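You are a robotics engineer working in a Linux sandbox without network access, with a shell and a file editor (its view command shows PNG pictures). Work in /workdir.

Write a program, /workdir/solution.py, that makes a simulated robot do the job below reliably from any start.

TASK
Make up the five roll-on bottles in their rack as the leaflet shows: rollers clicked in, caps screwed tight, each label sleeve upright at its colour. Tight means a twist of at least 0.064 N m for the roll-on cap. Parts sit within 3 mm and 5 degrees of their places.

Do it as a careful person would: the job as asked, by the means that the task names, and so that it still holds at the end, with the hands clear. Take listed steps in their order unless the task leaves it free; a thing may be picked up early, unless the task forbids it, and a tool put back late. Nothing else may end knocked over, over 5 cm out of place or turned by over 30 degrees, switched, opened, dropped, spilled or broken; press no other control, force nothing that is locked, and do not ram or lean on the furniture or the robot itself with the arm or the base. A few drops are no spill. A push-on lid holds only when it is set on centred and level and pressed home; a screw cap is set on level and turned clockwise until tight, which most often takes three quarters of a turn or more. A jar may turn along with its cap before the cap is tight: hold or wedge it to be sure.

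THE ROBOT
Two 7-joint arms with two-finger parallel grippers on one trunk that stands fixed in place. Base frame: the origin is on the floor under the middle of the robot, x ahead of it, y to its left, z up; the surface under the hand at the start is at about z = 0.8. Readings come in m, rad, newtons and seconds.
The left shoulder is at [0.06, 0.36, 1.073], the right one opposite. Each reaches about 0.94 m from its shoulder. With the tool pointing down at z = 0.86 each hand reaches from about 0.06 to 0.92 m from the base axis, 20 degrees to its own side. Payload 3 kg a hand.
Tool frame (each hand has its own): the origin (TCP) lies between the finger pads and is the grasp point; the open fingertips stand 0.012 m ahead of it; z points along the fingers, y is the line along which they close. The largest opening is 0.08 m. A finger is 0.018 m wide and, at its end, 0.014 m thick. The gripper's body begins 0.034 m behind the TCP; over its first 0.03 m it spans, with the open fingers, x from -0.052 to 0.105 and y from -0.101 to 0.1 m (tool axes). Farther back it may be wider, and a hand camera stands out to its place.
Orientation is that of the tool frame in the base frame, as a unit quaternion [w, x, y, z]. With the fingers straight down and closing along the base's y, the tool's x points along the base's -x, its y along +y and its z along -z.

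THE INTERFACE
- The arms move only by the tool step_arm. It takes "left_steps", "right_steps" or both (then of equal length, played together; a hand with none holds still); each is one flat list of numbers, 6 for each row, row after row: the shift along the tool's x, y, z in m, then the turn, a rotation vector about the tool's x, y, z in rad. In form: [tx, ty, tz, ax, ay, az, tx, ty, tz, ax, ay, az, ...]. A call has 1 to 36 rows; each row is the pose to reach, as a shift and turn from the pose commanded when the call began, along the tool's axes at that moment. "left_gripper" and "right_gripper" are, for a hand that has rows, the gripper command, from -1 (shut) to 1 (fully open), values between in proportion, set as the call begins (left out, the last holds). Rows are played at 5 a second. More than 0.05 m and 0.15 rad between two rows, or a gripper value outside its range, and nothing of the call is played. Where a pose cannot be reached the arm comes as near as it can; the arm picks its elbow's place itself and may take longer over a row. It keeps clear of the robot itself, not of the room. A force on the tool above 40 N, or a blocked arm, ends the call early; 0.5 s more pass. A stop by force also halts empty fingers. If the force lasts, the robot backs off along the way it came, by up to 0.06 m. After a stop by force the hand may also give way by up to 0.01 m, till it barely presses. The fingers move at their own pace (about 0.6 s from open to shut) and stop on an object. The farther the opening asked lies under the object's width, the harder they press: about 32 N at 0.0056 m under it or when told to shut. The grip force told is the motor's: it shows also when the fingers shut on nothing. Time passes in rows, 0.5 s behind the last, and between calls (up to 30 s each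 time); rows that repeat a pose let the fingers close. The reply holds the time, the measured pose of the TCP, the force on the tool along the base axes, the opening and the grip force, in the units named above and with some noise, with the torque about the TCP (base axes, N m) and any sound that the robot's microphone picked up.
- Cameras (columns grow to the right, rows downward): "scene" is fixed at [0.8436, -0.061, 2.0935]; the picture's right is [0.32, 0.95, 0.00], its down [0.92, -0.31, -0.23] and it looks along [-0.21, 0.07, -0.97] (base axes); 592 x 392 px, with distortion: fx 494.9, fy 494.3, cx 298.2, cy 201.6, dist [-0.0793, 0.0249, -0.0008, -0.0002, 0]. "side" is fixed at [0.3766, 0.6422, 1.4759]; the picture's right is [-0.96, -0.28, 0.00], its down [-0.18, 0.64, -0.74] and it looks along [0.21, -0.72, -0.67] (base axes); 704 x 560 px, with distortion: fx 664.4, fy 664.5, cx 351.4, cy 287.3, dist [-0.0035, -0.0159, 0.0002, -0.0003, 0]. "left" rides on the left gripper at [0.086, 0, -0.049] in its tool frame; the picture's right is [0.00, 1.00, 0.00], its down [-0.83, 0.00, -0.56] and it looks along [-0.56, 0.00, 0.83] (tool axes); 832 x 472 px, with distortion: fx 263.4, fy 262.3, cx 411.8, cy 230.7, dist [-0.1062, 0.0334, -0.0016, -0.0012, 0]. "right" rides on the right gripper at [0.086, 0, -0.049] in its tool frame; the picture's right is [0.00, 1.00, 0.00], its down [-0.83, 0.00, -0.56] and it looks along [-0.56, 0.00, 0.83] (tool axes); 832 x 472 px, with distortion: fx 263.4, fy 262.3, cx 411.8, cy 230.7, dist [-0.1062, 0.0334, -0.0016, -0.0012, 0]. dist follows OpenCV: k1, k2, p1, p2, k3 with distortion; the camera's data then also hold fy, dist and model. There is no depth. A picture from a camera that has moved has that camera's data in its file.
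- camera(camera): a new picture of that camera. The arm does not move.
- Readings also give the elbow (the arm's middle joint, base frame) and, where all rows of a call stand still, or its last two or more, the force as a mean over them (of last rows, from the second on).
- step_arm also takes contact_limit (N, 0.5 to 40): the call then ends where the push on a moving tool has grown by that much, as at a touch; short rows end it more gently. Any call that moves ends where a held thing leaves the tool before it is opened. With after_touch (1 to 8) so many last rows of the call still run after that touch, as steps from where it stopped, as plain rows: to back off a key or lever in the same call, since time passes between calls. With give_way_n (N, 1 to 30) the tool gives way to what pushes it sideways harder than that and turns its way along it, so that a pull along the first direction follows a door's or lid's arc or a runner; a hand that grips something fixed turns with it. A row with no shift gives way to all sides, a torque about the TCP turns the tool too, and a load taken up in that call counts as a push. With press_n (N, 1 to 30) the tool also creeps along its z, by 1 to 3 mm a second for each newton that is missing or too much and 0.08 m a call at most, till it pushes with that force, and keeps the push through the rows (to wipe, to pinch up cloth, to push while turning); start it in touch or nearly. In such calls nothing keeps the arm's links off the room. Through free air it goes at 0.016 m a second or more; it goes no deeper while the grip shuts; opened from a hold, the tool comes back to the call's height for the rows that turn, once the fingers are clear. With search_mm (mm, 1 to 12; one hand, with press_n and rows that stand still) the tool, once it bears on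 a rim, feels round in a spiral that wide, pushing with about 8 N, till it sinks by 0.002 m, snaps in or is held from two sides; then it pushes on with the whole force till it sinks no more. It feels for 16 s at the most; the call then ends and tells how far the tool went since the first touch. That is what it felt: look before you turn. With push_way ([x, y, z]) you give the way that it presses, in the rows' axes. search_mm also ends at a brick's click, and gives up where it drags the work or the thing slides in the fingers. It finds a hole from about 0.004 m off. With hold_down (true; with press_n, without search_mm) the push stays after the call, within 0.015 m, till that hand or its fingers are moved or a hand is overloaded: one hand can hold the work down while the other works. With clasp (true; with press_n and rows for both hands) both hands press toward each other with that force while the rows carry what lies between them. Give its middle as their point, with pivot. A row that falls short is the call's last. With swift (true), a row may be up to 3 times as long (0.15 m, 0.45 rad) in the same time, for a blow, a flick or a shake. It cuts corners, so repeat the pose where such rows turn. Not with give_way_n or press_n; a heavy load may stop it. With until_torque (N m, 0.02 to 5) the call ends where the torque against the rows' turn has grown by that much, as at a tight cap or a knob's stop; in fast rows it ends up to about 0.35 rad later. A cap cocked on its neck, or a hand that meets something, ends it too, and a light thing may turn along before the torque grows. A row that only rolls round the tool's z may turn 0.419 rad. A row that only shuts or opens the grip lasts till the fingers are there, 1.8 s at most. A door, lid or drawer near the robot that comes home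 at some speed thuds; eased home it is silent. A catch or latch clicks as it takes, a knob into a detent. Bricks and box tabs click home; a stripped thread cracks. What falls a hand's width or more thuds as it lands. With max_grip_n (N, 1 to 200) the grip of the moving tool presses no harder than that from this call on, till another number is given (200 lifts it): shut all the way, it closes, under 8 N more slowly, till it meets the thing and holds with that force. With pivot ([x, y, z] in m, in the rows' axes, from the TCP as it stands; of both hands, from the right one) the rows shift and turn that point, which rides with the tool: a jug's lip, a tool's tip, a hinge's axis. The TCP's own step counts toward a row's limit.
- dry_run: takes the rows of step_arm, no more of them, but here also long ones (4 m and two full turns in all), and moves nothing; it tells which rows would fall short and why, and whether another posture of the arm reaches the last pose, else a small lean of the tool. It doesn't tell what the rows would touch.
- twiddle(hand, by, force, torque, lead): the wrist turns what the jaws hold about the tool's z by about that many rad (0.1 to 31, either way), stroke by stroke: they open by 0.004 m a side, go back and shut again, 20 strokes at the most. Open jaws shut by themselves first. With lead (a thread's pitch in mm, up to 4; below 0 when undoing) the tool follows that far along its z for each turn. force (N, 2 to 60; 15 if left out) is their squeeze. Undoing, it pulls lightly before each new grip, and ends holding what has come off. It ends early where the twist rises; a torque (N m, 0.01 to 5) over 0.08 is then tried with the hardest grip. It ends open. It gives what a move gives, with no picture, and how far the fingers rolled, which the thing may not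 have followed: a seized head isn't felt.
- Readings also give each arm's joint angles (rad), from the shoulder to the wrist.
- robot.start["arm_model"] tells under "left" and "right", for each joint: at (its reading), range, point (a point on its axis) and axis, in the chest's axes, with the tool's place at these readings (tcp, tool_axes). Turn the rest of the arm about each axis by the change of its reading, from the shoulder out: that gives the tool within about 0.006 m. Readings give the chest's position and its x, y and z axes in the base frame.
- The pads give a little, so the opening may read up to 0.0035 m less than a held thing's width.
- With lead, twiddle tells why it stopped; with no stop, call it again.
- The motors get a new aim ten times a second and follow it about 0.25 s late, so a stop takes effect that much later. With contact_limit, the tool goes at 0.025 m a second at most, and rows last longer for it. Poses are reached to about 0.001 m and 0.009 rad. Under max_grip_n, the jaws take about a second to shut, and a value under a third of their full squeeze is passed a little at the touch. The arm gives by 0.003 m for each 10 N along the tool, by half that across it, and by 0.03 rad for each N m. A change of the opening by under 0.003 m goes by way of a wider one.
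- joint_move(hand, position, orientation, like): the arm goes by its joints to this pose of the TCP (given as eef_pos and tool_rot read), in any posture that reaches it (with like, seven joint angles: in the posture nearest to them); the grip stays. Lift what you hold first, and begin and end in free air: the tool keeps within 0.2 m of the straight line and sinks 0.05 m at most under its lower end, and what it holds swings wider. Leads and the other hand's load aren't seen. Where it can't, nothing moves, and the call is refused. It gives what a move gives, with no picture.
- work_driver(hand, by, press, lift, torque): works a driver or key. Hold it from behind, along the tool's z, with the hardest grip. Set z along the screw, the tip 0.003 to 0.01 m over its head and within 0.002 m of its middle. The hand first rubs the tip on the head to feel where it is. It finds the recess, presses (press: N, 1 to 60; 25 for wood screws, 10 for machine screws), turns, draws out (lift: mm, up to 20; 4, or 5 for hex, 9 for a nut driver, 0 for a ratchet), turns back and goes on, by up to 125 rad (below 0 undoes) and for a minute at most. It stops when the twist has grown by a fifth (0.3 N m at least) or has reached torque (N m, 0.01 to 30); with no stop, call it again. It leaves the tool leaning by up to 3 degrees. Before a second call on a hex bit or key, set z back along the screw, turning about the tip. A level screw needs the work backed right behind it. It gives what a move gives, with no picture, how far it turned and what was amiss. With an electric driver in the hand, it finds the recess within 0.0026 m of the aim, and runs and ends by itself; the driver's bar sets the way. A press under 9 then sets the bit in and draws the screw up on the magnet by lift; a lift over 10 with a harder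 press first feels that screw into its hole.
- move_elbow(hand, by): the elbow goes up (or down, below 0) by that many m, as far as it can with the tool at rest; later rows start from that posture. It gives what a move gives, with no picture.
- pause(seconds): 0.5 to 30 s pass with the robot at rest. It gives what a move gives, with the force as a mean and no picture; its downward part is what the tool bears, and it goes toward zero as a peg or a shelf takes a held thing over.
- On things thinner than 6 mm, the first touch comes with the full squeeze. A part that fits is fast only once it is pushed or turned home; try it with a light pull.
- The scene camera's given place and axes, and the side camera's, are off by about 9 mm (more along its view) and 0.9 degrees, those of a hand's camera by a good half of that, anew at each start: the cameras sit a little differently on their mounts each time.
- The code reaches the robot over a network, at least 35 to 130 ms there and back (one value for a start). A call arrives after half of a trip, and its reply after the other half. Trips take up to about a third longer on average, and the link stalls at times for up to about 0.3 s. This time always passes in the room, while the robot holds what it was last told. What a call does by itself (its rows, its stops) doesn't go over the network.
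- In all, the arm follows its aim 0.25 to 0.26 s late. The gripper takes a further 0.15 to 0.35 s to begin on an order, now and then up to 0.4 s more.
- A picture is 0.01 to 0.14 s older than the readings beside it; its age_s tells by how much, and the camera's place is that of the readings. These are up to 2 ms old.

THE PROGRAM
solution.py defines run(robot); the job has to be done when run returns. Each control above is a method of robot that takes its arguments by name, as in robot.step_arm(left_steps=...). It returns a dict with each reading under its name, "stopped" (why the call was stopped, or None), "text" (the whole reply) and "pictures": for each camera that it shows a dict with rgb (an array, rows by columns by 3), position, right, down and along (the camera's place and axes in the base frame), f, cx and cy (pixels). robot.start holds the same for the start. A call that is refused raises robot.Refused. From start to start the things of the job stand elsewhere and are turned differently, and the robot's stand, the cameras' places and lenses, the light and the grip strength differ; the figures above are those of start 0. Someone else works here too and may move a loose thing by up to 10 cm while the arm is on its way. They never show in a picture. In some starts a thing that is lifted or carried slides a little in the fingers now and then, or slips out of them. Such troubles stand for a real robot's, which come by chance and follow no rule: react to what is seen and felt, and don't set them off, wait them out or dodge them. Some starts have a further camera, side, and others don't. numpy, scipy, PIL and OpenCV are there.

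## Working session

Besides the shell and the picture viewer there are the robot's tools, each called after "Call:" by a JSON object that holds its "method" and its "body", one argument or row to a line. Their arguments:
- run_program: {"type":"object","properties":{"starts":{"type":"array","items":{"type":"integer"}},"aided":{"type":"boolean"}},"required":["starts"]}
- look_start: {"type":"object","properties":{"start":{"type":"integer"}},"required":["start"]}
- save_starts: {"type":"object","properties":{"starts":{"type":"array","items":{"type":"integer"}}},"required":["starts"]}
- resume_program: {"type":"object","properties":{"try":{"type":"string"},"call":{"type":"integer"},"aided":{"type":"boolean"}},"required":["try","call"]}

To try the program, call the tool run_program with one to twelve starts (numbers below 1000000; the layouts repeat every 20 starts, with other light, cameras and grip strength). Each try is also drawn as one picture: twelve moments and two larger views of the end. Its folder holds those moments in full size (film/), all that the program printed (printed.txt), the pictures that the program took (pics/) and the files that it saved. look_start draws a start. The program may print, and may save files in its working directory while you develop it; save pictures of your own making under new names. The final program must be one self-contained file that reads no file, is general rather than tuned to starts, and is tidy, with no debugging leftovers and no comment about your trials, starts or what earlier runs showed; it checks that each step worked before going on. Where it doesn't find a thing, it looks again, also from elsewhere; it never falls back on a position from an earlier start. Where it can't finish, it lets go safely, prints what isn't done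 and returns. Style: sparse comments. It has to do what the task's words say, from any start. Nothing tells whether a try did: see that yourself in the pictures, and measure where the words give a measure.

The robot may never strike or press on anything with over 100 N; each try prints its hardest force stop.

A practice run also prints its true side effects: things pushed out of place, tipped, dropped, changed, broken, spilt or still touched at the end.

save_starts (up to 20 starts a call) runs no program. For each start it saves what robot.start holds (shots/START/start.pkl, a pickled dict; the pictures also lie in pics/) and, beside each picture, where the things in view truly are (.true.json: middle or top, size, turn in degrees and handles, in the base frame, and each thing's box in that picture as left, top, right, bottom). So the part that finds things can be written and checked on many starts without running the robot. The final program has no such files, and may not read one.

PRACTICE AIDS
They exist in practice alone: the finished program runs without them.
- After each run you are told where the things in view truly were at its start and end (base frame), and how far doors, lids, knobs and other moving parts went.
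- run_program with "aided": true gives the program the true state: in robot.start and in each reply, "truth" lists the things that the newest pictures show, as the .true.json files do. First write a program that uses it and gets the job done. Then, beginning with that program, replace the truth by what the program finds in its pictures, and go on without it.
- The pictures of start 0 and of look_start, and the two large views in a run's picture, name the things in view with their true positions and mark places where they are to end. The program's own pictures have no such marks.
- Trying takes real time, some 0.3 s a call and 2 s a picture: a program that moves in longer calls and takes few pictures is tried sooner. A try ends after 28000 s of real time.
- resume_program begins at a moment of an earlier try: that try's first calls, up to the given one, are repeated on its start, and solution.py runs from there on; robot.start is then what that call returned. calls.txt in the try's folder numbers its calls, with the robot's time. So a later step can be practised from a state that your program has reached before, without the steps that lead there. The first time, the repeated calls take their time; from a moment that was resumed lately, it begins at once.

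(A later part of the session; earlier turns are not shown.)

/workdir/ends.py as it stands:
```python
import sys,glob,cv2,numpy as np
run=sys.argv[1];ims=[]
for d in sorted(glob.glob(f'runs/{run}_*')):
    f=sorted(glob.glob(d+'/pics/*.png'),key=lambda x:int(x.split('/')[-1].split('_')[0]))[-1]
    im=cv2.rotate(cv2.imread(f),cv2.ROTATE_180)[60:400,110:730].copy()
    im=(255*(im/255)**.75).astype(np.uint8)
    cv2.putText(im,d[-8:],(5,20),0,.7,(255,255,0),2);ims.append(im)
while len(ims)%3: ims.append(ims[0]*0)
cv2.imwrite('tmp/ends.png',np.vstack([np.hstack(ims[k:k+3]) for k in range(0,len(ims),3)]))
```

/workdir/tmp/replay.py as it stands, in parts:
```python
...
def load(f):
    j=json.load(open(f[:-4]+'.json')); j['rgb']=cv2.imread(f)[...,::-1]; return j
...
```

Call:
{"method": "run_program", "body": {
  "starts": [235,240,241,242,243,244,245,246,247,248,249]
}}

```text
start 235: the program ran to its end; ended at 1324 s after 786 calls; force stops 0; side effects: none; picture: runs/043_start235/film.png
truly, at the start (base frame, m): bottle rack middle [0.728, 0.041, 0.814], turned 94.0 degrees; roll-on bottle middle [0.523, 0.168, 0.834], turned -144.0 degrees; purple label sleeve middle [0.636, -0.054, 0.813], turned -98.0 degrees; roll-on bottle middle [0.559, 0.32, 0.834], turned 160.0 degrees; green label sleeve middle [0.628, 0.213, 0.813], turned -18.0 degrees; roll-on bottle middle [0.705, 0.273, 0.834], turned 115.0 degrees; yellow label sleeve middle [0.651, -0.13, 0.813], turned -88.0 degrees; roll-on bottle middle [0.632, 0.149, 0.834], turned -177.0 degrees; pink label sleeve middle [0.624, 0.024, 0.813], turned -105.0 degrees; roll-on bottle middle [0.544, 0.226, 0.834], turned 155.0 degrees; blue label sleeve middle [0.647, 0.084, 0.813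], turned 67.0 degrees; roller insert middle [0.592, -0.109, 0.812], turned 13.0 degrees; roll-on cap middle [0.558, -0.214, 0.816], turned 75.0 degrees; roller insert middle [0.603, -0.194, 0.812], turned 100.0 degrees; roll-on cap middle [0.631, -0.343, 0.816], turned 145.0 degrees; roller insert middle [0.511, 0.066, 0.812], turned 129.0 degrees
truly, at the end (base frame, m): bottle rack middle [0.729, 0.045, 0.814], turned 93.0 degrees; roll-on bottle middle [0.726, -0.055, 0.842], turned 166.0 degrees; purple label sleeve middle [0.726, -0.055, 0.841], turned -146.0 degrees; roll-on bottle middle [0.719, 0.095, 0.842], turned 102.0 degrees; green label sleeve middle [0.724, -0.005, 0.841], turned -65.0 degrees; roll-on bottle middle [0.716, 0.145, 0.842], turned 97.0 degrees; yellow label sleeve middle [0.721, 0.045, 0.841], turned -142.0 degrees; roll-on bottle middle [0.721, 0.045, 0.842], turned 128.0 degrees; pink label sleeve middle [0.719, 0.095, 0.841], turned -159.0 degrees; roll-on bottle middle [0.724, -0.004, 0.842], turned 107.0 degrees; blue label sleeve middle [0.716, 0.145, 0.841], turned 4.0 degrees; roller insert middle [0.721, 0.045, 0.88], turned 18.0 degrees; roll-on cap middle [0.716, 0.145, 0.881], turned 64.0 degrees; roller insert middle [0.724, -0.004, 0.88], turned 94.0 degrees; roll-on cap middle [0.726, -0.055, 0.881], turned 137.0 degrees; roller insert middle [0.719, 0.095, 0.88], turned 114.0 degrees
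Setback: the cap is not between the fingers.
All five bottles are made up.

start 240: the program ran to its end; ended at 1293 s after 722 calls; force stops 0; side effects: none; picture: runs/043_start240/film.png
truly, at the start (base frame, m): bottle rack middle [0.71, 0.001, 0.814], turned -95.0 degrees; roll-on bottle middle [0.606, 0.111, 0.834], turned 7.0 degrees; purple label sleeve middle [0.614, -0.076, 0.813], turned -91.0 degrees; roll-on bottle middle [0.572, 0.317, 0.834], turned -3.0 degrees; green label sleeve middle [0.546, 0.143, 0.813], turned 60.0 degrees; roll-on bottle middle [0.697, 0.177, 0.834], turned -48.0 degrees; yellow label sleeve middle [0.618, -0.152, 0.813], turned -88.0 degrees; roll-on bottle middle [0.626, 0.267, 0.834], turned -54.0 degrees; pink label sleeve middle [0.618, -0.014, 0.813], turned -83.0 degrees; roll-on bottle middle [0.694, 0.32, 0.834], turned 174.0 degrees; blue label sleeve middle [0.625, 0.058, 0.813], turned -81.0 degrees; roller insert middle [0.521, 0.013, 0.812], turned -92.0 degrees; roll-on cap middle [0.545, -0.134, 0.816], turned -62.0 degrees; roller insert middle [0.671, 0.233, 0.812], turned -124.0 degrees; roll-on cap middle [0.514, -0.233, 0.816], turned 37.0 degrees; roller insert middle [0.652, 0.174, 0.812], turned -43.0 degrees
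truly, at the end (base frame, m): bottle rack middle [0.71, 0.001, 0.814], turned -96.0 degrees; roll-on bottle middle [0.708, -0.098, 0.842], turned -16.0 degrees; purple label sleeve middle [0.727, 0.101, 0.841], turned -36.0 degrees; roll-on bottle middle [0.723, 0.05, 0.842], turned 5.0 degrees; green label sleeve middle [0.723, 0.05, 0.841], turned 114.0 degrees; roll-on bottle middle [0.712, -0.049, 0.842], turned -15.0 degrees; yellow label sleeve middle [0.717, 0.001, 0.841], turned -35.0 degrees; roll-on bottle middle [0.718, 0.001, 0.842], turned -32.0 degrees; pink label sleeve middle [0.712, -0.048, 0.841], turned -29.0 degrees; roll-on bottle middle [0.727, 0.101, 0.842], turned 156.0 degrees; blue label sleeve middle [0.707, -0.098, 0.841], turned -32.0 degrees; roller insert middle [0.723, 0.05, 0.88], turned -120.0 degrees; roll-on cap middle [0.723, 0.05, 0.881], turned -89.0 degrees; roller insert middle [0.727, 0.101, 0.88], turned -141.0 degrees; roll-on cap middle [0.718, 0.001, 0.881], turned 62.0 degrees; roller insert middle [0.718, 0.001, 0.88], turned -57.0 degrees
Setback: the cap is not between the fingers.
All five bottles are made up.

start 241: the program ran to its end; ended at 2896 s after 1797 calls; force stops 0; side effects: none; picture: runs/043_start241/film.png
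truly, at the start (base frame, m): bottle rack middle [0.722, 0.103, 0.814], turned -93.0 degrees; roll-on bottle middle [0.565, 0.326, 0.834], turned 81.0 degrees; purple label sleeve middle [0.616, 0.046, 0.813], turned 71.0 degrees; roll-on bottle middle [0.552, 0.405, 0.834], turned 63.0 degrees; green label sleeve middle [0.59, 0.27, 0.813], turned 176.0 degrees; roll-on bottle middle [0.623, 0.346, 0.834], turned -91.0 degrees; yellow label sleeve middle [0.624, -0.013, 0.813], turned -107.0 degrees; roll-on bottle middle [0.683, 0.273, 0.834], turned -56.0 degrees; pink label sleeve middle [0.62, 0.126, 0.813], turned -7.0 degrees; roll-on bottle middle [0.713, 0.391, 0.834], turned -126.0 degrees; blue label sleeve middle [0.641, 0.198, 0.813], turned 129.0 degrees; roller insert middle [0.56, 0.45, 0.812], turned -98.0 degrees; roll-on cap middle [0.547, -0.05, 0.816], turned 79.0 degrees; roller insert middle [0.565, -0.091, 0.812], turned 70.0 degrees; roll-on cap middle [0.643, -0.306, 0.816], turned 115.0 degrees; roller insert middle [0.68, -0.06, 0.812], turned 76.0 degrees
truly, at the end (base frame, m): bottle rack middle [0.723, 0.102, 0.814], turned -93.0 degrees; roll-on bottle middle [0.725, 0.002, 0.842], turned 123.0 degrees; purple label sleeve middle [0.737, 0.202, 0.841], turned 144.0 degrees; roll-on bottle middle [0.734, 0.152, 0.842], turned 7.0 degrees; green label sleeve middle [0.734, 0.152, 0.841], turned -131.0 degrees; roll-on bottle middle [0.731, 0.102, 0.842], turned -150.0 degrees; yellow label sleeve middle [0.731, 0.102, 0.841], turned -59.0 degrees; roll-on bottle middle [0.728, 0.052, 0.842], turned -25.0 degrees; pink label sleeve middle [0.728, 0.052, 0.841], turned 42.0 degrees; roll-on bottle middle [0.737, 0.202, 0.842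], turned -143.0 degrees; blue label sleeve middle [0.641, 0.2, 0.813], turned 130.0 degrees; roller insert middle [0.725, 0.002, 0.882], turned 87.0 degrees; roll-on cap middle [0.731, 0.102, 0.881], turned 105.0 degrees; roller insert middle [0.728, 0.052, 0.88], turned 90.0 degrees; roll-on cap middle [0.728, 0.052, 0.881], turned 110.0 degrees; roller insert middle [0.737, 0.202, 0.88], turned 4.0 degrees
Setback: the roller is not in its place.
Setback: the roller is not in its place.
Setback: the roller is not in its place.
Setback: the roller is not in its place.
Setback: the roller is not in its place.
Setback: the roller is not in its place.
Setback: the roller is not in its place.
Setback: the roller is not in its place.
Setback: the roller is not in its place.
Setback: the roller is not in its place.
Setback: the roller is not in its place.
Setback: the roller is not in its place.
Setback: the cap does not go in.
Setback: the cap does not go in.
Setback: the cap does not go in.
Setback: the cap does not go in.
Setback: the cap does not go in.
Setback: the cap does not go in.
Setback: the cap does not go in.
Not done: cap at blue, sleeve at blue

start 242: the program ran to its end; ended at 1409 s after 804 calls; force stops 0; side effects: none; picture: runs/043_start242/film.png
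truly, at the start (base frame, m): bottle rack middle [0.733, -0.029, 0.814], turned -88.0 degrees; roll-on bottle middle [0.55, 0.226, 0.834], turned -136.0 degrees; purple label sleeve middle [0.62, -0.062, 0.813], turned 156.0 degrees; roll-on bottle middle [0.582, 0.28, 0.834], turned 26.0 degrees; green label sleeve middle [0.617, 0.11, 0.813], turned -89.0 degrees; roll-on bottle middle [0.607, 0.228, 0.834], turned 55.0 degrees; yellow label sleeve middle [0.554, -0.155, 0.813], turned 18.0 degrees; roll-on bottle middle [0.72, 0.163, 0.834], turned -82.0 degrees; pink label sleeve middle [0.635, -0.004, 0.813], turned -77.0 degrees; roll-on bottle middle [0.681, 0.213, 0.834], turned 109.0 degrees; blue label sleeve middle [0.642, 0.048, 0.813], turned -85.0 degrees; roller insert middle [0.67, -0.078, 0.812], turned 145.0 degrees; roll-on cap middle [0.535, -0.229, 0.816], turned -104.0 degrees; roller insert middle [0.57, 0.164, 0.812], turned -98.0 degrees; roll-on cap middle [0.578, -0.262, 0.816], turned 91.0 degrees; roller insert middle [0.706, 0.26, 0.812], turned 163.0 degrees
truly, at the end (base frame, m): bottle rack middle [0.734, -0.028, 0.814], turned -88.0 degrees; roll-on bottle middle [0.745, -0.127, 0.842], turned -159.0 degrees; purple label sleeve middle [0.739, 0.072, 0.841], turned 122.0 degrees; roll-on bottle middle [0.742, -0.027, 0.842], turned -7.0 degrees; green label sleeve middle [0.74, 0.022, 0.841], turned -125.0 degrees; roll-on bottle middle [0.743, -0.078, 0.842], turned 13.0 degrees; yellow label sleeve middle [0.742, -0.027, 0.841], turned -19.0 degrees; roll-on bottle middle [0.74, 0.022, 0.842], turned -124.0 degrees; pink label sleeve middle [0.743, -0.078, 0.841], turned -135.0 degrees; roll-on bottle middle [0.739,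 0.072, 0.842], turned 89.0 degrees; blue label sleeve middle [0.745, -0.127, 0.841], turned -116.0 degrees; roller insert middle [0.743, -0.078, 0.88], turned 139.0 degrees; roll-on cap middle [0.74, 0.022, 0.881], turned -155.0 degrees; roller insert middle [0.74, 0.022, 0.88], turned -123.0 degrees; roll-on cap middle [0.742, -0.027, 0.881], turned 47.0 degrees; roller insert middle [0.739, 0.072, 0.88], turned 143.0 degrees
All five bottles are made up.

start 243: the program ran to its end; ended at 1329 s after 749 calls; force stops 0; side effects: none; picture: runs/043_start243/film.png
truly, at the start (base frame, m): bottle rack middle [0.788, 0.086, 0.814], turned -88.0 degrees; roll-on bottle middle [0.598, 0.259, 0.834], turned -90.0 degrees; purple label sleeve middle [0.663, 0.035, 0.813], turned -85.0 degrees; roll-on bottle middle [0.657, 0.331, 0.834], turned 135.0 degrees; green label sleeve middle [0.703, 0.222, 0.813], turned -111.0 degrees; roll-on bottle middle [0.738, 0.339, 0.834], turned 154.0 degrees; yellow label sleeve middle [0.717, -0.021, 0.813], turned 95.0 degrees; roll-on bottle middle [0.703, 0.28, 0.834], turned -88.0 degrees; pink label sleeve middle [0.691, 0.084, 0.813], turned -105.0 degrees; roll-on bottle middle [0.791, 0.342, 0.834], turned 125.0 degrees; blue label sleeve middle [0.707, 0.166, 0.813], turned 134.0 degrees; roller insert middle [0.652, 0.146, 0.812], turned -130.0 degrees; roll-on cap middle [0.576, -0.067, 0.816], turned -122.0 degrees; roller insert middle [0.696, -0.069, 0.812], turned -27.0 degrees; roll-on cap middle [0.709, -0.29, 0.816], turned -40.0 degrees; roller insert middle [0.653, -0.211, 0.812], turned -155.0 degrees
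truly, at the end (base frame, m): bottle rack middle [0.757, 0.075, 0.814], turned -88.0 degrees; roll-on bottle middle [0.767, -0.025, 0.842], turned -58.0 degrees; purple label sleeve middle [0.762, 0.175, 0.841], turned -155.0 degrees; roll-on bottle middle [0.764, 0.075, 0.842], turned 71.0 degrees; green label sleeve middle [0.762, 0.125, 0.841], turned -160.0 degrees; roll-on bottle middle [0.763, 0.125, 0.842], turned 103.0 degrees; yellow label sleeve middle [0.764, 0.075, 0.841], turned 95.0 degrees; roll-on bottle middle [0.766, 0.025, 0.842], turned -144.0 degrees; pink label sleeve middle [0.766, 0.025, 0.841], turned -160.0 degrees; roll-on bottle middle [0.761, 0.175, 0.842], turned 106.0 degrees; blue label sleeve middle [0.767, -0.025, 0.841], turned 62.0 degrees; roller insert middle [0.761, 0.175, 0.88], turned -149.0 degrees; roll-on cap middle [0.763, 0.125, 0.881], turned -158.0 degrees; roller insert middle [0.763, 0.125, 0.88], turned -85.0 degrees; roll-on cap middle [0.767, -0.025, 0.881], turned -50.0 degrees; roller insert middle [0.766, 0.025, 0.88], turned -169.0 degrees
All five bottles are made up.

start 244: the program ran to its end; ended at 1340 s after 791 calls; force stops 0; side effects: none; picture: runs/043_start244/film.png
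truly, at the start (base frame, m): bottle rack middle [0.777, 0.086, 0.814], turned -91.0 degrees; roll-on bottle middle [0.623, 0.333, 0.834], turned 9.0 degrees; purple label sleeve middle [0.68, 0.051, 0.813], turned -83.0 degrees; roll-on bottle middle [0.681, 0.299, 0.834], turned -95.0 degrees; green label sleeve middle [0.665, 0.203, 0.813], turned -80.0 degrees; roll-on bottle middle [0.669, 0.36, 0.834], turned 176.0 degrees; yellow label sleeve middle [0.709, -0.034, 0.813], turned -93.0 degrees; roll-on bottle middle [0.782, 0.352, 0.834], turned 98.0 degrees; pink label sleeve middle [0.683, 0.1, 0.813], turned -90.0 degrees; roll-on bottle middle [0.731, 0.368, 0.834], turned -140.0 degrees; blue label sleeve middle [0.696, 0.155, 0.813], turned 3.0 degrees; roller insert middle [0.584, 0.007, 0.812], turned 27.0 degrees; roll-on cap middle [0.585, -0.105, 0.816], turned 26.0 degrees; roller insert middle [0.788, 0.306, 0.812], turned -14.0 degrees; roll-on cap middle [0.676, -0.18, 0.816], turned 47.0 degrees; roller insert middle [0.604, 0.241, 0.812], turned 65.0 degrees
truly, at the end (base frame, m): bottle rack middle [0.762, 0.078, 0.814], turned -91.0 degrees; roll-on bottle middle [0.768, -0.022, 0.842], turned -52.0 degrees; purple label sleeve middle [0.771, 0.177, 0.841], turned -65.0 degrees; roll-on bottle middle [0.769, 0.028, 0.842], turned -149.0 degrees; green label sleeve middle [0.77, 0.128, 0.841], turned -26.0 degrees; roll-on bottle middle [0.769, 0.078, 0.842], turned 140.0 degrees; yellow label sleeve middle [0.77, 0.078, 0.841], turned -9.0 degrees; roll-on bottle middle [0.771, 0.178, 0.842], turned 80.0 degrees; pink label sleeve middle [0.769, 0.028, 0.841], turned -66.0 degrees; roll-on bottle middle [0.77, 0.128, 0.842], turned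 160.0 degrees; blue label sleeve middle [0.768, -0.022, 0.841], turned 50.0 degrees; roller insert middle [0.768, -0.022, 0.88], turned -11.0 degrees; roll-on cap middle [0.77, 0.128, 0.881], turned -20.0 degrees; roller insert middle [0.771, 0.178, 0.88], turned -34.0 degrees; roll-on cap middle [0.769, 0.028, 0.881], turned -6.0 degrees; roller insert middle [0.77, 0.128, 0.88], turned 51.0 degrees
All five bottles are made up.

start 245: the program ran to its end; ended at 1275 s after 696 calls; force stops 0; side effects: none; picture: runs/043_start245/film.png
truly, at the start (base frame, m): bottle rack middle [0.721, -0.028, 0.814], turned -92.0 degrees; roll-on bottle middle [0.593, 0.142, 0.834], turned 129.0 degrees; purple label sleeve middle [0.626, -0.058, 0.813], turned -85.0 degrees; roll-on bottle middle [0.563, 0.328, 0.834], turned 69.0 degrees; green label sleeve middle [0.655, 0.142, 0.813], turned 6.0 degrees; roll-on bottle middle [0.635, 0.273, 0.834], turned 142.0 degrees; yellow label sleeve middle [0.65, -0.122, 0.813], turned 173.0 degrees; roll-on bottle middle [0.703, 0.187, 0.834], turned 59.0 degrees; pink label sleeve middle [0.64, 0.004, 0.813], turned -77.0 degrees; roll-on bottle middle [0.749, 0.179, 0.834], turned -2.0 degrees; blue label sleeve middle [0.619, 0.066, 0.813], turned -119.0 degrees; roller insert middle [0.682, 0.347, 0.812], turned -99.0 degrees; roll-on cap middle [0.637, -0.262, 0.816], turned -105.0 degrees; roller insert middle [0.593, -0.163, 0.812], turned 173.0 degrees; roll-on cap middle [0.645, -0.32, 0.816], turned -180.0 degrees; roller insert middle [0.583, 0.213, 0.812], turned 37.0 degrees
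truly, at the end (base frame, m): bottle rack middle [0.722, -0.029, 0.814], turned -92.0 degrees; roll-on bottle middle [0.726, -0.129, 0.842], turned 118.0 degrees; purple label sleeve middle [0.734, 0.07, 0.841], turned -37.0 degrees; roll-on bottle middle [0.73, -0.029, 0.842], turned 105.0 degrees; green label sleeve middle [0.732, 0.021, 0.841], turned 67.0 degrees; roll-on bottle middle [0.732, 0.021, 0.842], turned 167.0 degrees; yellow label sleeve middle [0.73, -0.029, 0.841], turned -132.0 degrees; roll-on bottle middle [0.729, -0.08, 0.842], turned 105.0 degrees; pink label sleeve middle [0.728, -0.08, 0.841], turned -23.0 degrees; roll-on bottle middle [0.734, 0.07, 0.842], turned -19.0 degrees; blue label sleeve middle [0.727, -0.129, 0.841], turned -64.0 degrees; roller insert middle [0.734, 0.07, 0.88], turned -116.0 degrees; roll-on cap middle [0.73, -0.029, 0.881], turned -74.0 degrees; roller insert middle [0.73, -0.029, 0.88], turned 159.0 degrees; roll-on cap middle [0.729, -0.08, 0.881], turned -127.0 degrees; roller insert middle [0.732, 0.021, 0.88], turned 20.0 degrees
Setback: the roller is not between the fingers.
All five bottles are made up.

start 246: the program ran to its end; ended at 1268 s after 775 calls; force stops 0; side effects: none; picture: runs/043_start246/film.png
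truly, at the start (base frame, m): bottle rack middle [0.714, 0.124, 0.814], turned -93.0 degrees; roll-on bottle middle [0.61, 0.424, 0.834], turned -84.0 degrees; purple label sleeve middle [0.631, 0.077, 0.813], turned -94.0 degrees; roll-on bottle middle [0.654, 0.471, 0.834], turned 42.0 degrees; green label sleeve middle [0.681, 0.291, 0.813], turned -84.0 degrees; roll-on bottle middle [0.58, 0.355, 0.834], turned 176.0 degrees; yellow label sleeve middle [0.637, -0.022, 0.813], turned -78.0 degrees; roll-on bottle middle [0.726, 0.323, 0.834], turned -92.0 degrees; pink label sleeve middle [0.617, 0.132, 0.813], turned -92.0 degrees; roll-on bottle middle [0.662, 0.34, 0.834], turned -40.0 degrees; blue label sleeve middle [0.639, 0.211, 0.813], turned -105.0 degrees; roller insert middle [0.513, 0.219, 0.812], turned 79.0 degrees; roll-on cap middle [0.54, 0.011, 0.816], turned 18.0 degrees; roller insert middle [0.685, 0.411, 0.812], turned 159.0 degrees; roll-on cap middle [0.566, -0.179, 0.816], turned 109.0 degrees; roller insert middle [0.576, 0.292, 0.812], turned 76.0 degrees
truly, at the end (base frame, m): bottle rack middle [0.716, 0.125, 0.814], turned -93.0 degrees; roll-on bottle middle [0.728, 0.174, 0.842], turned -61.0 degrees; purple label sleeve middle [0.73, 0.225, 0.841], turned -23.0 degrees; roll-on bottle middle [0.73, 0.225, 0.842], turned 25.0 degrees; green label sleeve middle [0.728, 0.174, 0.841], turned -10.0 degrees; roll-on bottle middle [0.718, 0.025, 0.842], turned -160.0 degrees; yellow label sleeve middle [0.724, 0.125, 0.841], turned -28.0 degrees; roll-on bottle middle [0.724, 0.125, 0.842], turned -37.0 degrees; pink label sleeve middle [0.721, 0.074, 0.841], turned -44.0 degrees; roll-on bottle middle [0.721, 0.074, 0.842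], turned -9.0 degrees; blue label sleeve middle [0.718, 0.025, 0.841], turned -58.0 degrees; roller insert middle [0.724, 0.125, 0.88], turned 70.0 degrees; roll-on cap middle [0.728, 0.174, 0.881], turned 41.0 degrees; roller insert middle [0.73, 0.225, 0.88], turned 142.0 degrees; roll-on cap middle [0.724, 0.125, 0.881], turned 134.0 degrees; roller insert middle [0.728, 0.174, 0.88], turned 57.0 degrees
All five bottles are made up.

start 247: the program ran to its end; ended at 1379 s after 794 calls; force stops 0; side effects: none; picture: runs/043_start247/film.png
truly, at the start (base frame, m): bottle rack middle [0.736, 0.039, 0.814], turned -90.0 degrees; roll-on bottle middle [0.596, 0.321, 0.834], turned -111.0 degrees; purple label sleeve middle [0.628, -0.018, 0.813], turned -95.0 degrees; roll-on bottle middle [0.54, 0.246, 0.834], turned -137.0 degrees; green label sleeve middle [0.609, 0.196, 0.813], turned -90.0 degrees; roll-on bottle middle [0.597, 0.262, 0.834], turned 47.0 degrees; yellow label sleeve middle [0.624, -0.075, 0.813], turned -121.0 degrees; roll-on bottle middle [0.672, 0.273, 0.834], turned -51.0 degrees; pink label sleeve middle [0.615, 0.049, 0.813], turned 164.0 degrees; roll-on bottle middle [0.744, 0.234, 0.834], turned -142.0 degrees; blue label sleeve middle [0.656, 0.16, 0.813], turned -81.0 degrees; roller insert middle [0.562, 0.197, 0.812], turned 161.0 degrees; roll-on cap middle [0.599, -0.179, 0.816], turned 155.0 degrees; roller insert middle [0.683, 0.227, 0.812], turned -92.0 degrees; roll-on cap middle [0.588, -0.348, 0.816], turned -70.0 degrees; roller insert middle [0.574, -0.064, 0.812], turned 128.0 degrees
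truly, at the end (base frame, m): bottle rack middle [0.738, 0.039, 0.814], turned -91.0 degrees; roll-on bottle middle [0.746, 0.039, 0.842], turned -125.0 degrees; purple label sleeve middle [0.748, 0.14, 0.841], turned -96.0 degrees; roll-on bottle middle [0.744, -0.061, 0.842], turned -150.0 degrees; green label sleeve middle [0.747, 0.089, 0.841], turned -54.0 degrees; roll-on bottle middle [0.745, -0.011, 0.842], turned -12.0 degrees; yellow label sleeve middle [0.746, 0.039, 0.841], turned -85.0 degrees; roll-on bottle middle [0.747, 0.089, 0.842], turned -109.0 degrees; pink label sleeve middle [0.745, -0.011, 0.841], turned -165.0 degrees; roll-on bottle middle [0.749, 0.139, 0.842], turned -149.0 degrees; blue label sleeve middle [0.744, -0.06, 0.841], turned -44.0 degrees; roller insert middle [0.747, 0.089, 0.88], turned 139.0 degrees; roll-on cap middle [0.747, 0.089, 0.881], turned 100.0 degrees; roller insert middle [0.749, 0.139, 0.88], turned -98.0 degrees; roll-on cap middle [0.745, -0.011, 0.881], turned -125.0 degrees; roller insert middle [0.746, 0.039, 0.88], turned 179.0 degrees
All five bottles are made up.

start 248: the program ran to its end; ended at 1366 s after 790 calls; force stops 0; side effects: none; picture: runs/043_start248/film.png
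truly, at the start (base frame, m): bottle rack middle [0.731, -0.003, 0.814], turned -89.0 degrees; roll-on bottle middle [0.584, 0.294, 0.834], turned 133.0 degrees; purple label sleeve middle [0.659, -0.055, 0.813], turned -81.0 degrees; roll-on bottle middle [0.537, 0.291, 0.834], turned -95.0 degrees; green label sleeve middle [0.545, 0.153, 0.813], turned 27.0 degrees; roll-on bottle middle [0.692, 0.314, 0.834], turned 168.0 degrees; yellow label sleeve middle [0.649, -0.149, 0.813], turned -64.0 degrees; roll-on bottle middle [0.669, 0.218, 0.834], turned -98.0 degrees; pink label sleeve middle [0.651, 0.007, 0.813], turned 71.0 degrees; roll-on bottle middle [0.767, 0.249, 0.834], turned -74.0 degrees; blue label sleeve middle [0.646, 0.166, 0.813], turned -54.0 degrees; roller insert middle [0.713, -0.201, 0.812], turned 67.0 degrees; roll-on cap middle [0.555, -0.154, 0.816], turned -8.0 degrees; roller insert middle [0.753, 0.176, 0.812], turned -123.0 degrees; roll-on cap middle [0.608, -0.374, 0.816], turned -5.0 degrees; roller insert middle [0.646, 0.051, 0.812], turned -18.0 degrees
truly, at the end (base frame, m): bottle rack middle [0.733, -0.002, 0.814], turned -90.0 degrees; roll-on bottle middle [0.741, -0.052, 0.842], turned 146.0 degrees; purple label sleeve middle [0.739, 0.098, 0.841], turned -118.0 degrees; roll-on bottle middle [0.742, -0.102, 0.842], turned -163.0 degrees; green label sleeve middle [0.741, 0.048, 0.841], turned 64.0 degrees; roll-on bottle middle [0.741, 0.048, 0.842], turned -175.0 degrees; yellow label sleeve middle [0.74, -0.002, 0.841], turned -24.0 degrees; roll-on bottle middle [0.74, -0.002, 0.842], turned -146.0 degrees; pink label sleeve middle [0.742, -0.053, 0.841], turned 100.0 degrees; roll-on bottle middle [0.74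, 0.098, 0.842], turned -91.0 degrees; blue label sleeve middle [0.742, -0.102, 0.841], turned -94.0 degrees; roller insert middle [0.741, -0.052, 0.88], turned 33.0 degrees; roll-on cap middle [0.74, 0.098, 0.881], turned -5.0 degrees; roller insert middle [0.74, 0.098, 0.88], turned -133.0 degrees; roll-on cap middle [0.741, -0.052, 0.881], turned -57.0 degrees; roller insert middle [0.74, -0.002, 0.88], turned 0.0 degrees
All five bottles are made up.

start 249: the program ran to its end; ended at 1244 s after 699 calls; force stops 0; side effects: none; picture: runs/043_start249/film.png
truly, at the start (base frame, m): bottle rack middle [0.778, 0.1, 0.814], turned -90.0 degrees; roll-on bottle middle [0.587, 0.343, 0.834], turned -123.0 degrees; purple label sleeve middle [0.708, 0.032, 0.813], turned -108.0 degrees; roll-on bottle middle [0.696, 0.415, 0.834], turned 138.0 degrees; green label sleeve middle [0.686, 0.261, 0.813], turned 48.0 degrees; roll-on bottle middle [0.68, 0.319, 0.834], turned -100.0 degrees; yellow label sleeve middle [0.691, -0.054, 0.813], turned -74.0 degrees; roll-on bottle middle [0.747, 0.273, 0.834], turned -84.0 degrees; pink label sleeve middle [0.67, 0.111, 0.813], turned 57.0 degrees; roll-on bottle middle [0.762, 0.363, 0.834], turned -74.0 degrees; blue label sleeve middle [0.697, 0.192, 0.813], turned -95.0 degrees; roller insert middle [0.65, 0.36, 0.812], turned -11.0 degrees; roll-on cap middle [0.625, -0.041, 0.816], turned -25.0 degrees; roller insert middle [0.744, 0.311, 0.812], turned 105.0 degrees; roll-on cap middle [0.634, -0.176, 0.816], turned -69.0 degrees; roller insert middle [0.615, 0.24, 0.812], turned 19.0 degrees
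truly, at the end (base frame, m): bottle rack middle [0.754, 0.091, 0.814], turned -90.0 degrees; roll-on bottle middle [0.761, -0.009, 0.842], turned -178.0 degrees; purple label sleeve middle [0.762, 0.19, 0.841], turned -167.0 degrees; roll-on bottle middle [0.762, 0.141, 0.842], turned 75.0 degrees; green label sleeve middle [0.762, 0.141, 0.841], turned -12.0 degrees; roll-on bottle middle [0.762, 0.041, 0.842], turned -169.0 degrees; yellow label sleeve middle [0.762, 0.091, 0.841], turned -134.0 degrees; roll-on bottle middle [0.762, 0.091, 0.842], turned -40.0 degrees; pink label sleeve middle [0.762, 0.041, 0.841], turned 116.0 degrees; roll-on bottle middle [0.763, 0.19, 0.842], turned -96.0 degrees; blue label sleeve middle [0.761, -0.009, 0.841], turned -47.0 degrees; roller insert middle [0.762, 0.141, 0.88], turned -32.0 degrees; roll-on cap middle [0.762, 0.141, 0.881], turned -81.0 degrees; roller insert middle [0.763, 0.19, 0.88], turned 96.0 degrees; roll-on cap middle [0.762, 0.091, 0.881], turned -124.0 degrees; roller insert middle [0.762, 0.091, 0.88], turned -3.0 degrees
All five bottles are made up.
```

```bash
cd /workdir && python - <<'E'
import glob,json,cv2,numpy as np
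d='/workdir/runs/043_start241/pics/'
fs=sorted(glob.glob(d+'*.json'),key=lambda x:int(x.split('/')[-1].split('_')[0]))[4:]
Z=[(int(f.split('/')[-1].split('_')[0]),f,json.load(open(f))['position']) for f in fs]
print(' '.join(f"{n}{f.split('_')[-1][0]}:{int(p[2]*1000)}" for n,f,p in Z[16:110]))
k=next(i for i in range(30,len(Z)) if all(z[2][2]>1.0 for z in Z[i:i+6]))
low=[z for z in Z[k:] if z[2][2]<1.0]
sel=Z[k-8:k]+low[:3]+low[-5:]
ims=[]
for n,f,p in sel:
    im=cv2.rotate(cv2.imread(f[:-5]+'.png'),cv2.ROTATE_180)[70:290,265:575]
    im=cv2.resize(im,None,fx=1.45,fy=1.45,interpolation=cv2.INTER_CUBIC);im=(255*(im/255)**.8).astype(np.uint8)
    cv2.putText(im,f.split('/')[-1][:-5],(5,20),0,.6,(255,255,0),2);ims.append(im)
cv2.imwrite('/workdir/tmp/sheet.png',np.vstack([np.hstack(ims[k:k+4]) for k in range(0,16,4)]))
E
python - 043 < ends.py
```

```text
52r:1018 54r:1019 58r:1018 60r:1030 65l:1018 68l:1020 70l:1021 73l:1031 76l:946 79l:899 89l:943 99l:974 101l:969 106l:897 112l:945 123l:972 125l:973 130l:899 136l:945 147l:973 149l:974 154l:898 163l:942 169l:973 171l:970 176l:897 187l:943 197l:973 200l:973 204l:871 214l:963 228l:972 230l:975 234l:870 243l:962 252l:972 254l:973 260l:871 265l:962 279l:972 282l:974 286l:869 295l:962 309l:973 312l:972 317l:865 325l:884 329l:1049 335l:914 344l:904 352l:882 361l:883 367l:1010 368r:1043 372l:900 376l:1014 377r:1045 382l:899 388l:879 393l:878 399l:1010 401l:1012 404l:1009 407l:1029 411r:1008 413r:1008 415r:1009 417r:1032 421l:972 427l:1040 429l:1038 431l:1042 433l:1031 438r:1039 440r:1041 442r:1043 445r:1029 449l:970 454l:1020 456l:1018 458l:1019 460l:1030 463r:1019 465r:1020 467r:1018 469r:1029 474l:974 479l:1010 481l:1011 483l:1012 485l:1030 489r:1006 491r:1013 493r:1007
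```

View /workdir/tmp/sheet.png

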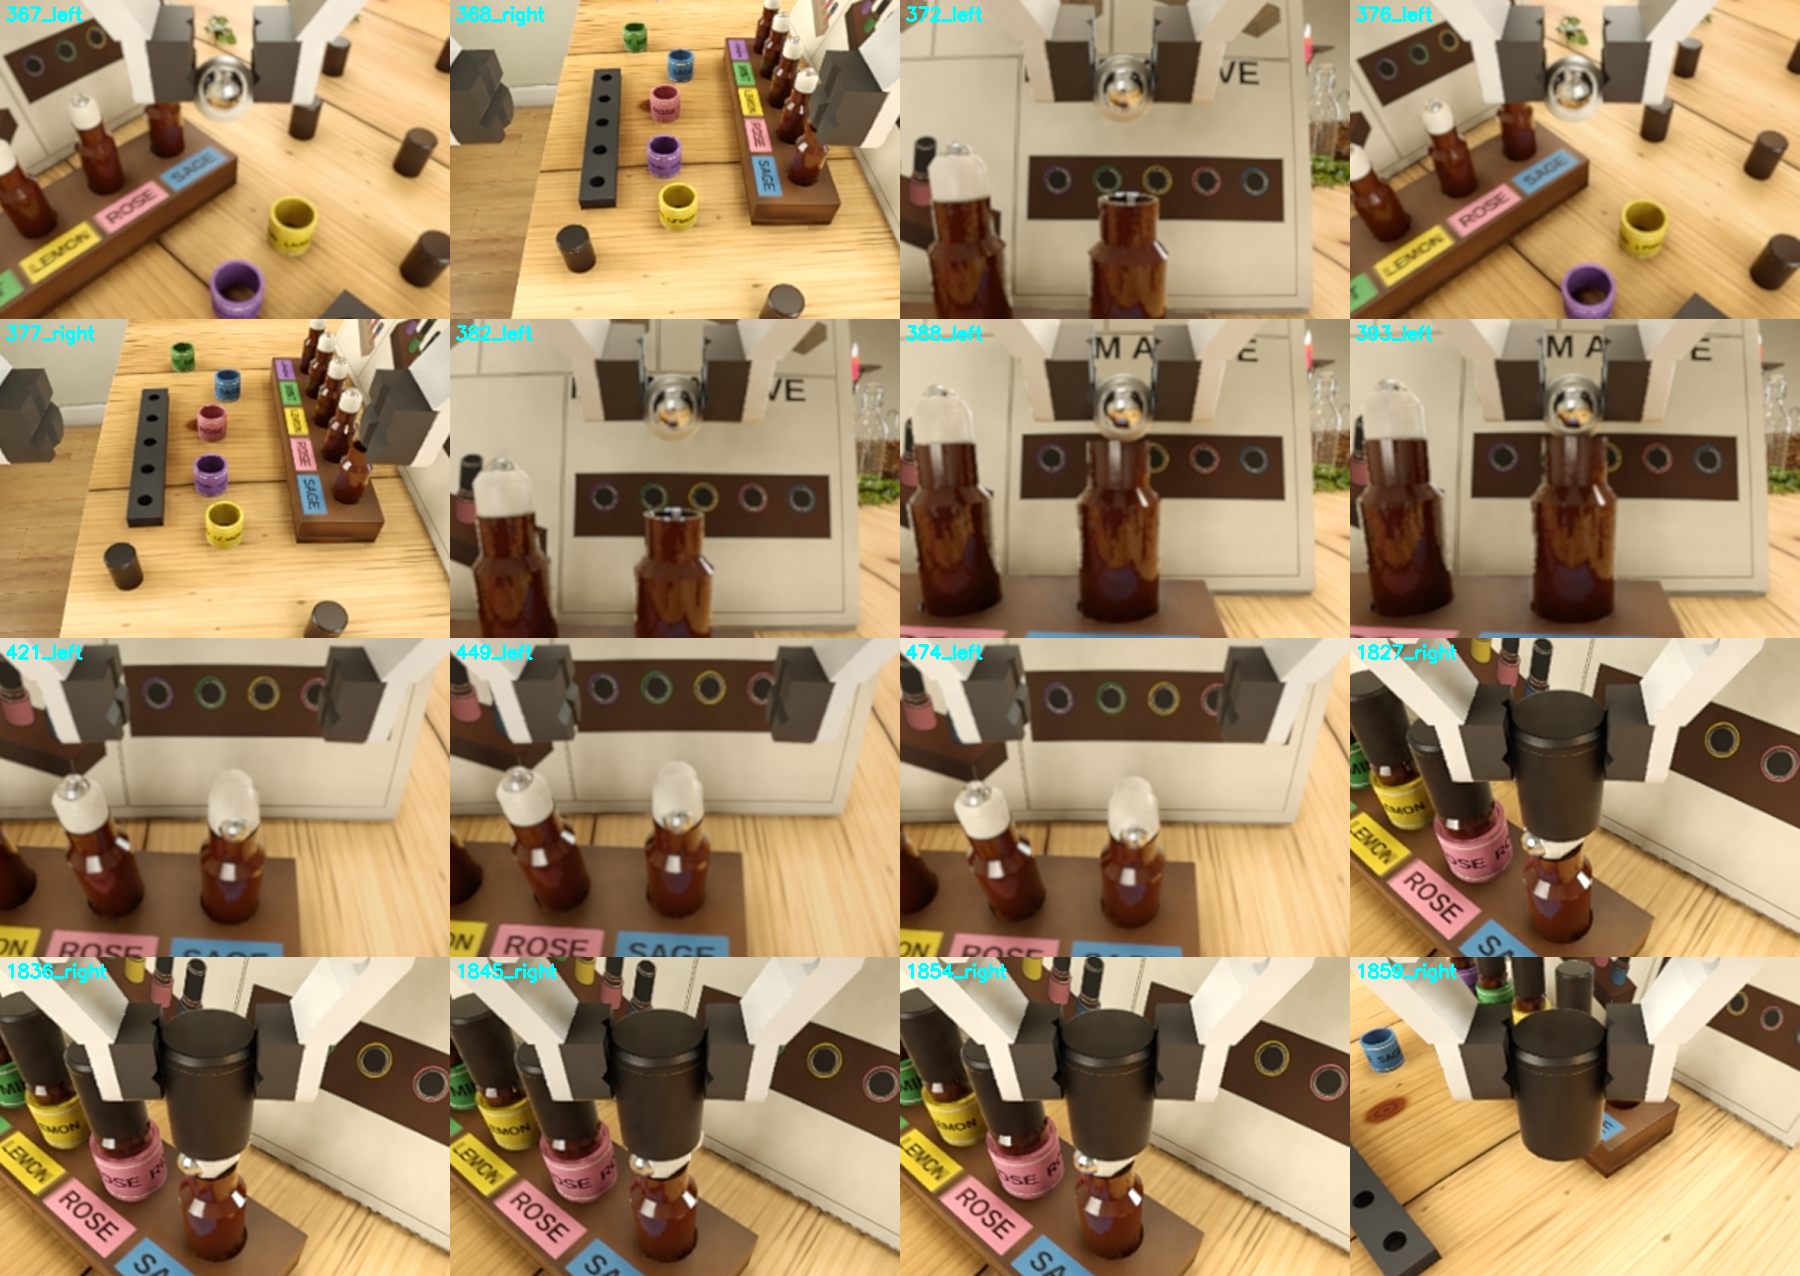

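```bash
cd /workdir && python - <<'E'
import glob,json,cv2,numpy as np
d='/workdir/runs/043_start241/pics/'
ims=[]
for n in(312,317,325,329,335,344,352,361):
    f=glob.glob(d+f'{n}_*.png')[0];j=json.load(open(f[:-4]+'.json'));a=j['along']
    print(n,j['position'],'lean %.2f'%(np.arccos(-a[2])-0.597),'yaw %.2f'%np.arctan2(a[1],a[0]))
    im=cv2.rotate(cv2.imread(f),cv2.ROTATE_180)[70:350,220:620]
    im=cv2.resize(im,None,fx=1.1,fy=1.1,interpolation=cv2.INTER_CUBIC)
    cv2.putText(im,f.split('/')[-1][:-4],(5,20),0,.6,(255,255,0),2);ims.append(im)
for n in(372,382,393):
    j=json.load(open(glob.glob(d+f'{n}_*.json')[0]));a=j['along'];print(n,'lean %.2f'%(np.arccos(-a[2])-0.597))
cv2.imwrite('/workdir/tmp/sheet.png',np.vstack([np.hstack(ims[k:k+4]) for k in range(0,8,4)]))
e=cv2.imread('/workdir/tmp/ends.png');cv2.imwrite('/workdir/tmp/ends_s.png',cv2.resize(e,None,fx=.8,fy=.8,interpolation=cv2.INTER_AREA))
E
```

```text
312 [0.6301, 0.4955, 0.9723] lean -0.00 yaw -2.61
317 [0.6298, 0.4954, 0.8654] lean 0.00 yaw -2.62
325 [0.5093, 0.4219, 0.8849] lean 0.00 yaw 0.00
329 [0.593, 0.4225, 1.0495] lean -0.25 yaw 3.14
335 [0.5913, 0.4245, 0.9146] lean -0.25 yaw 3.13
344 [0.6168, 0.0019, 0.9046] lean 0.63 yaw 0.01
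352 [0.616, 0.0019, 0.8827] lean 0.63 yaw -0.00
361 [0.6153, 0.0015, 0.8834] lean 0.63 yaw 0.01
372 lean 0.67
382 lean 0.67
393 lean 0.67
```

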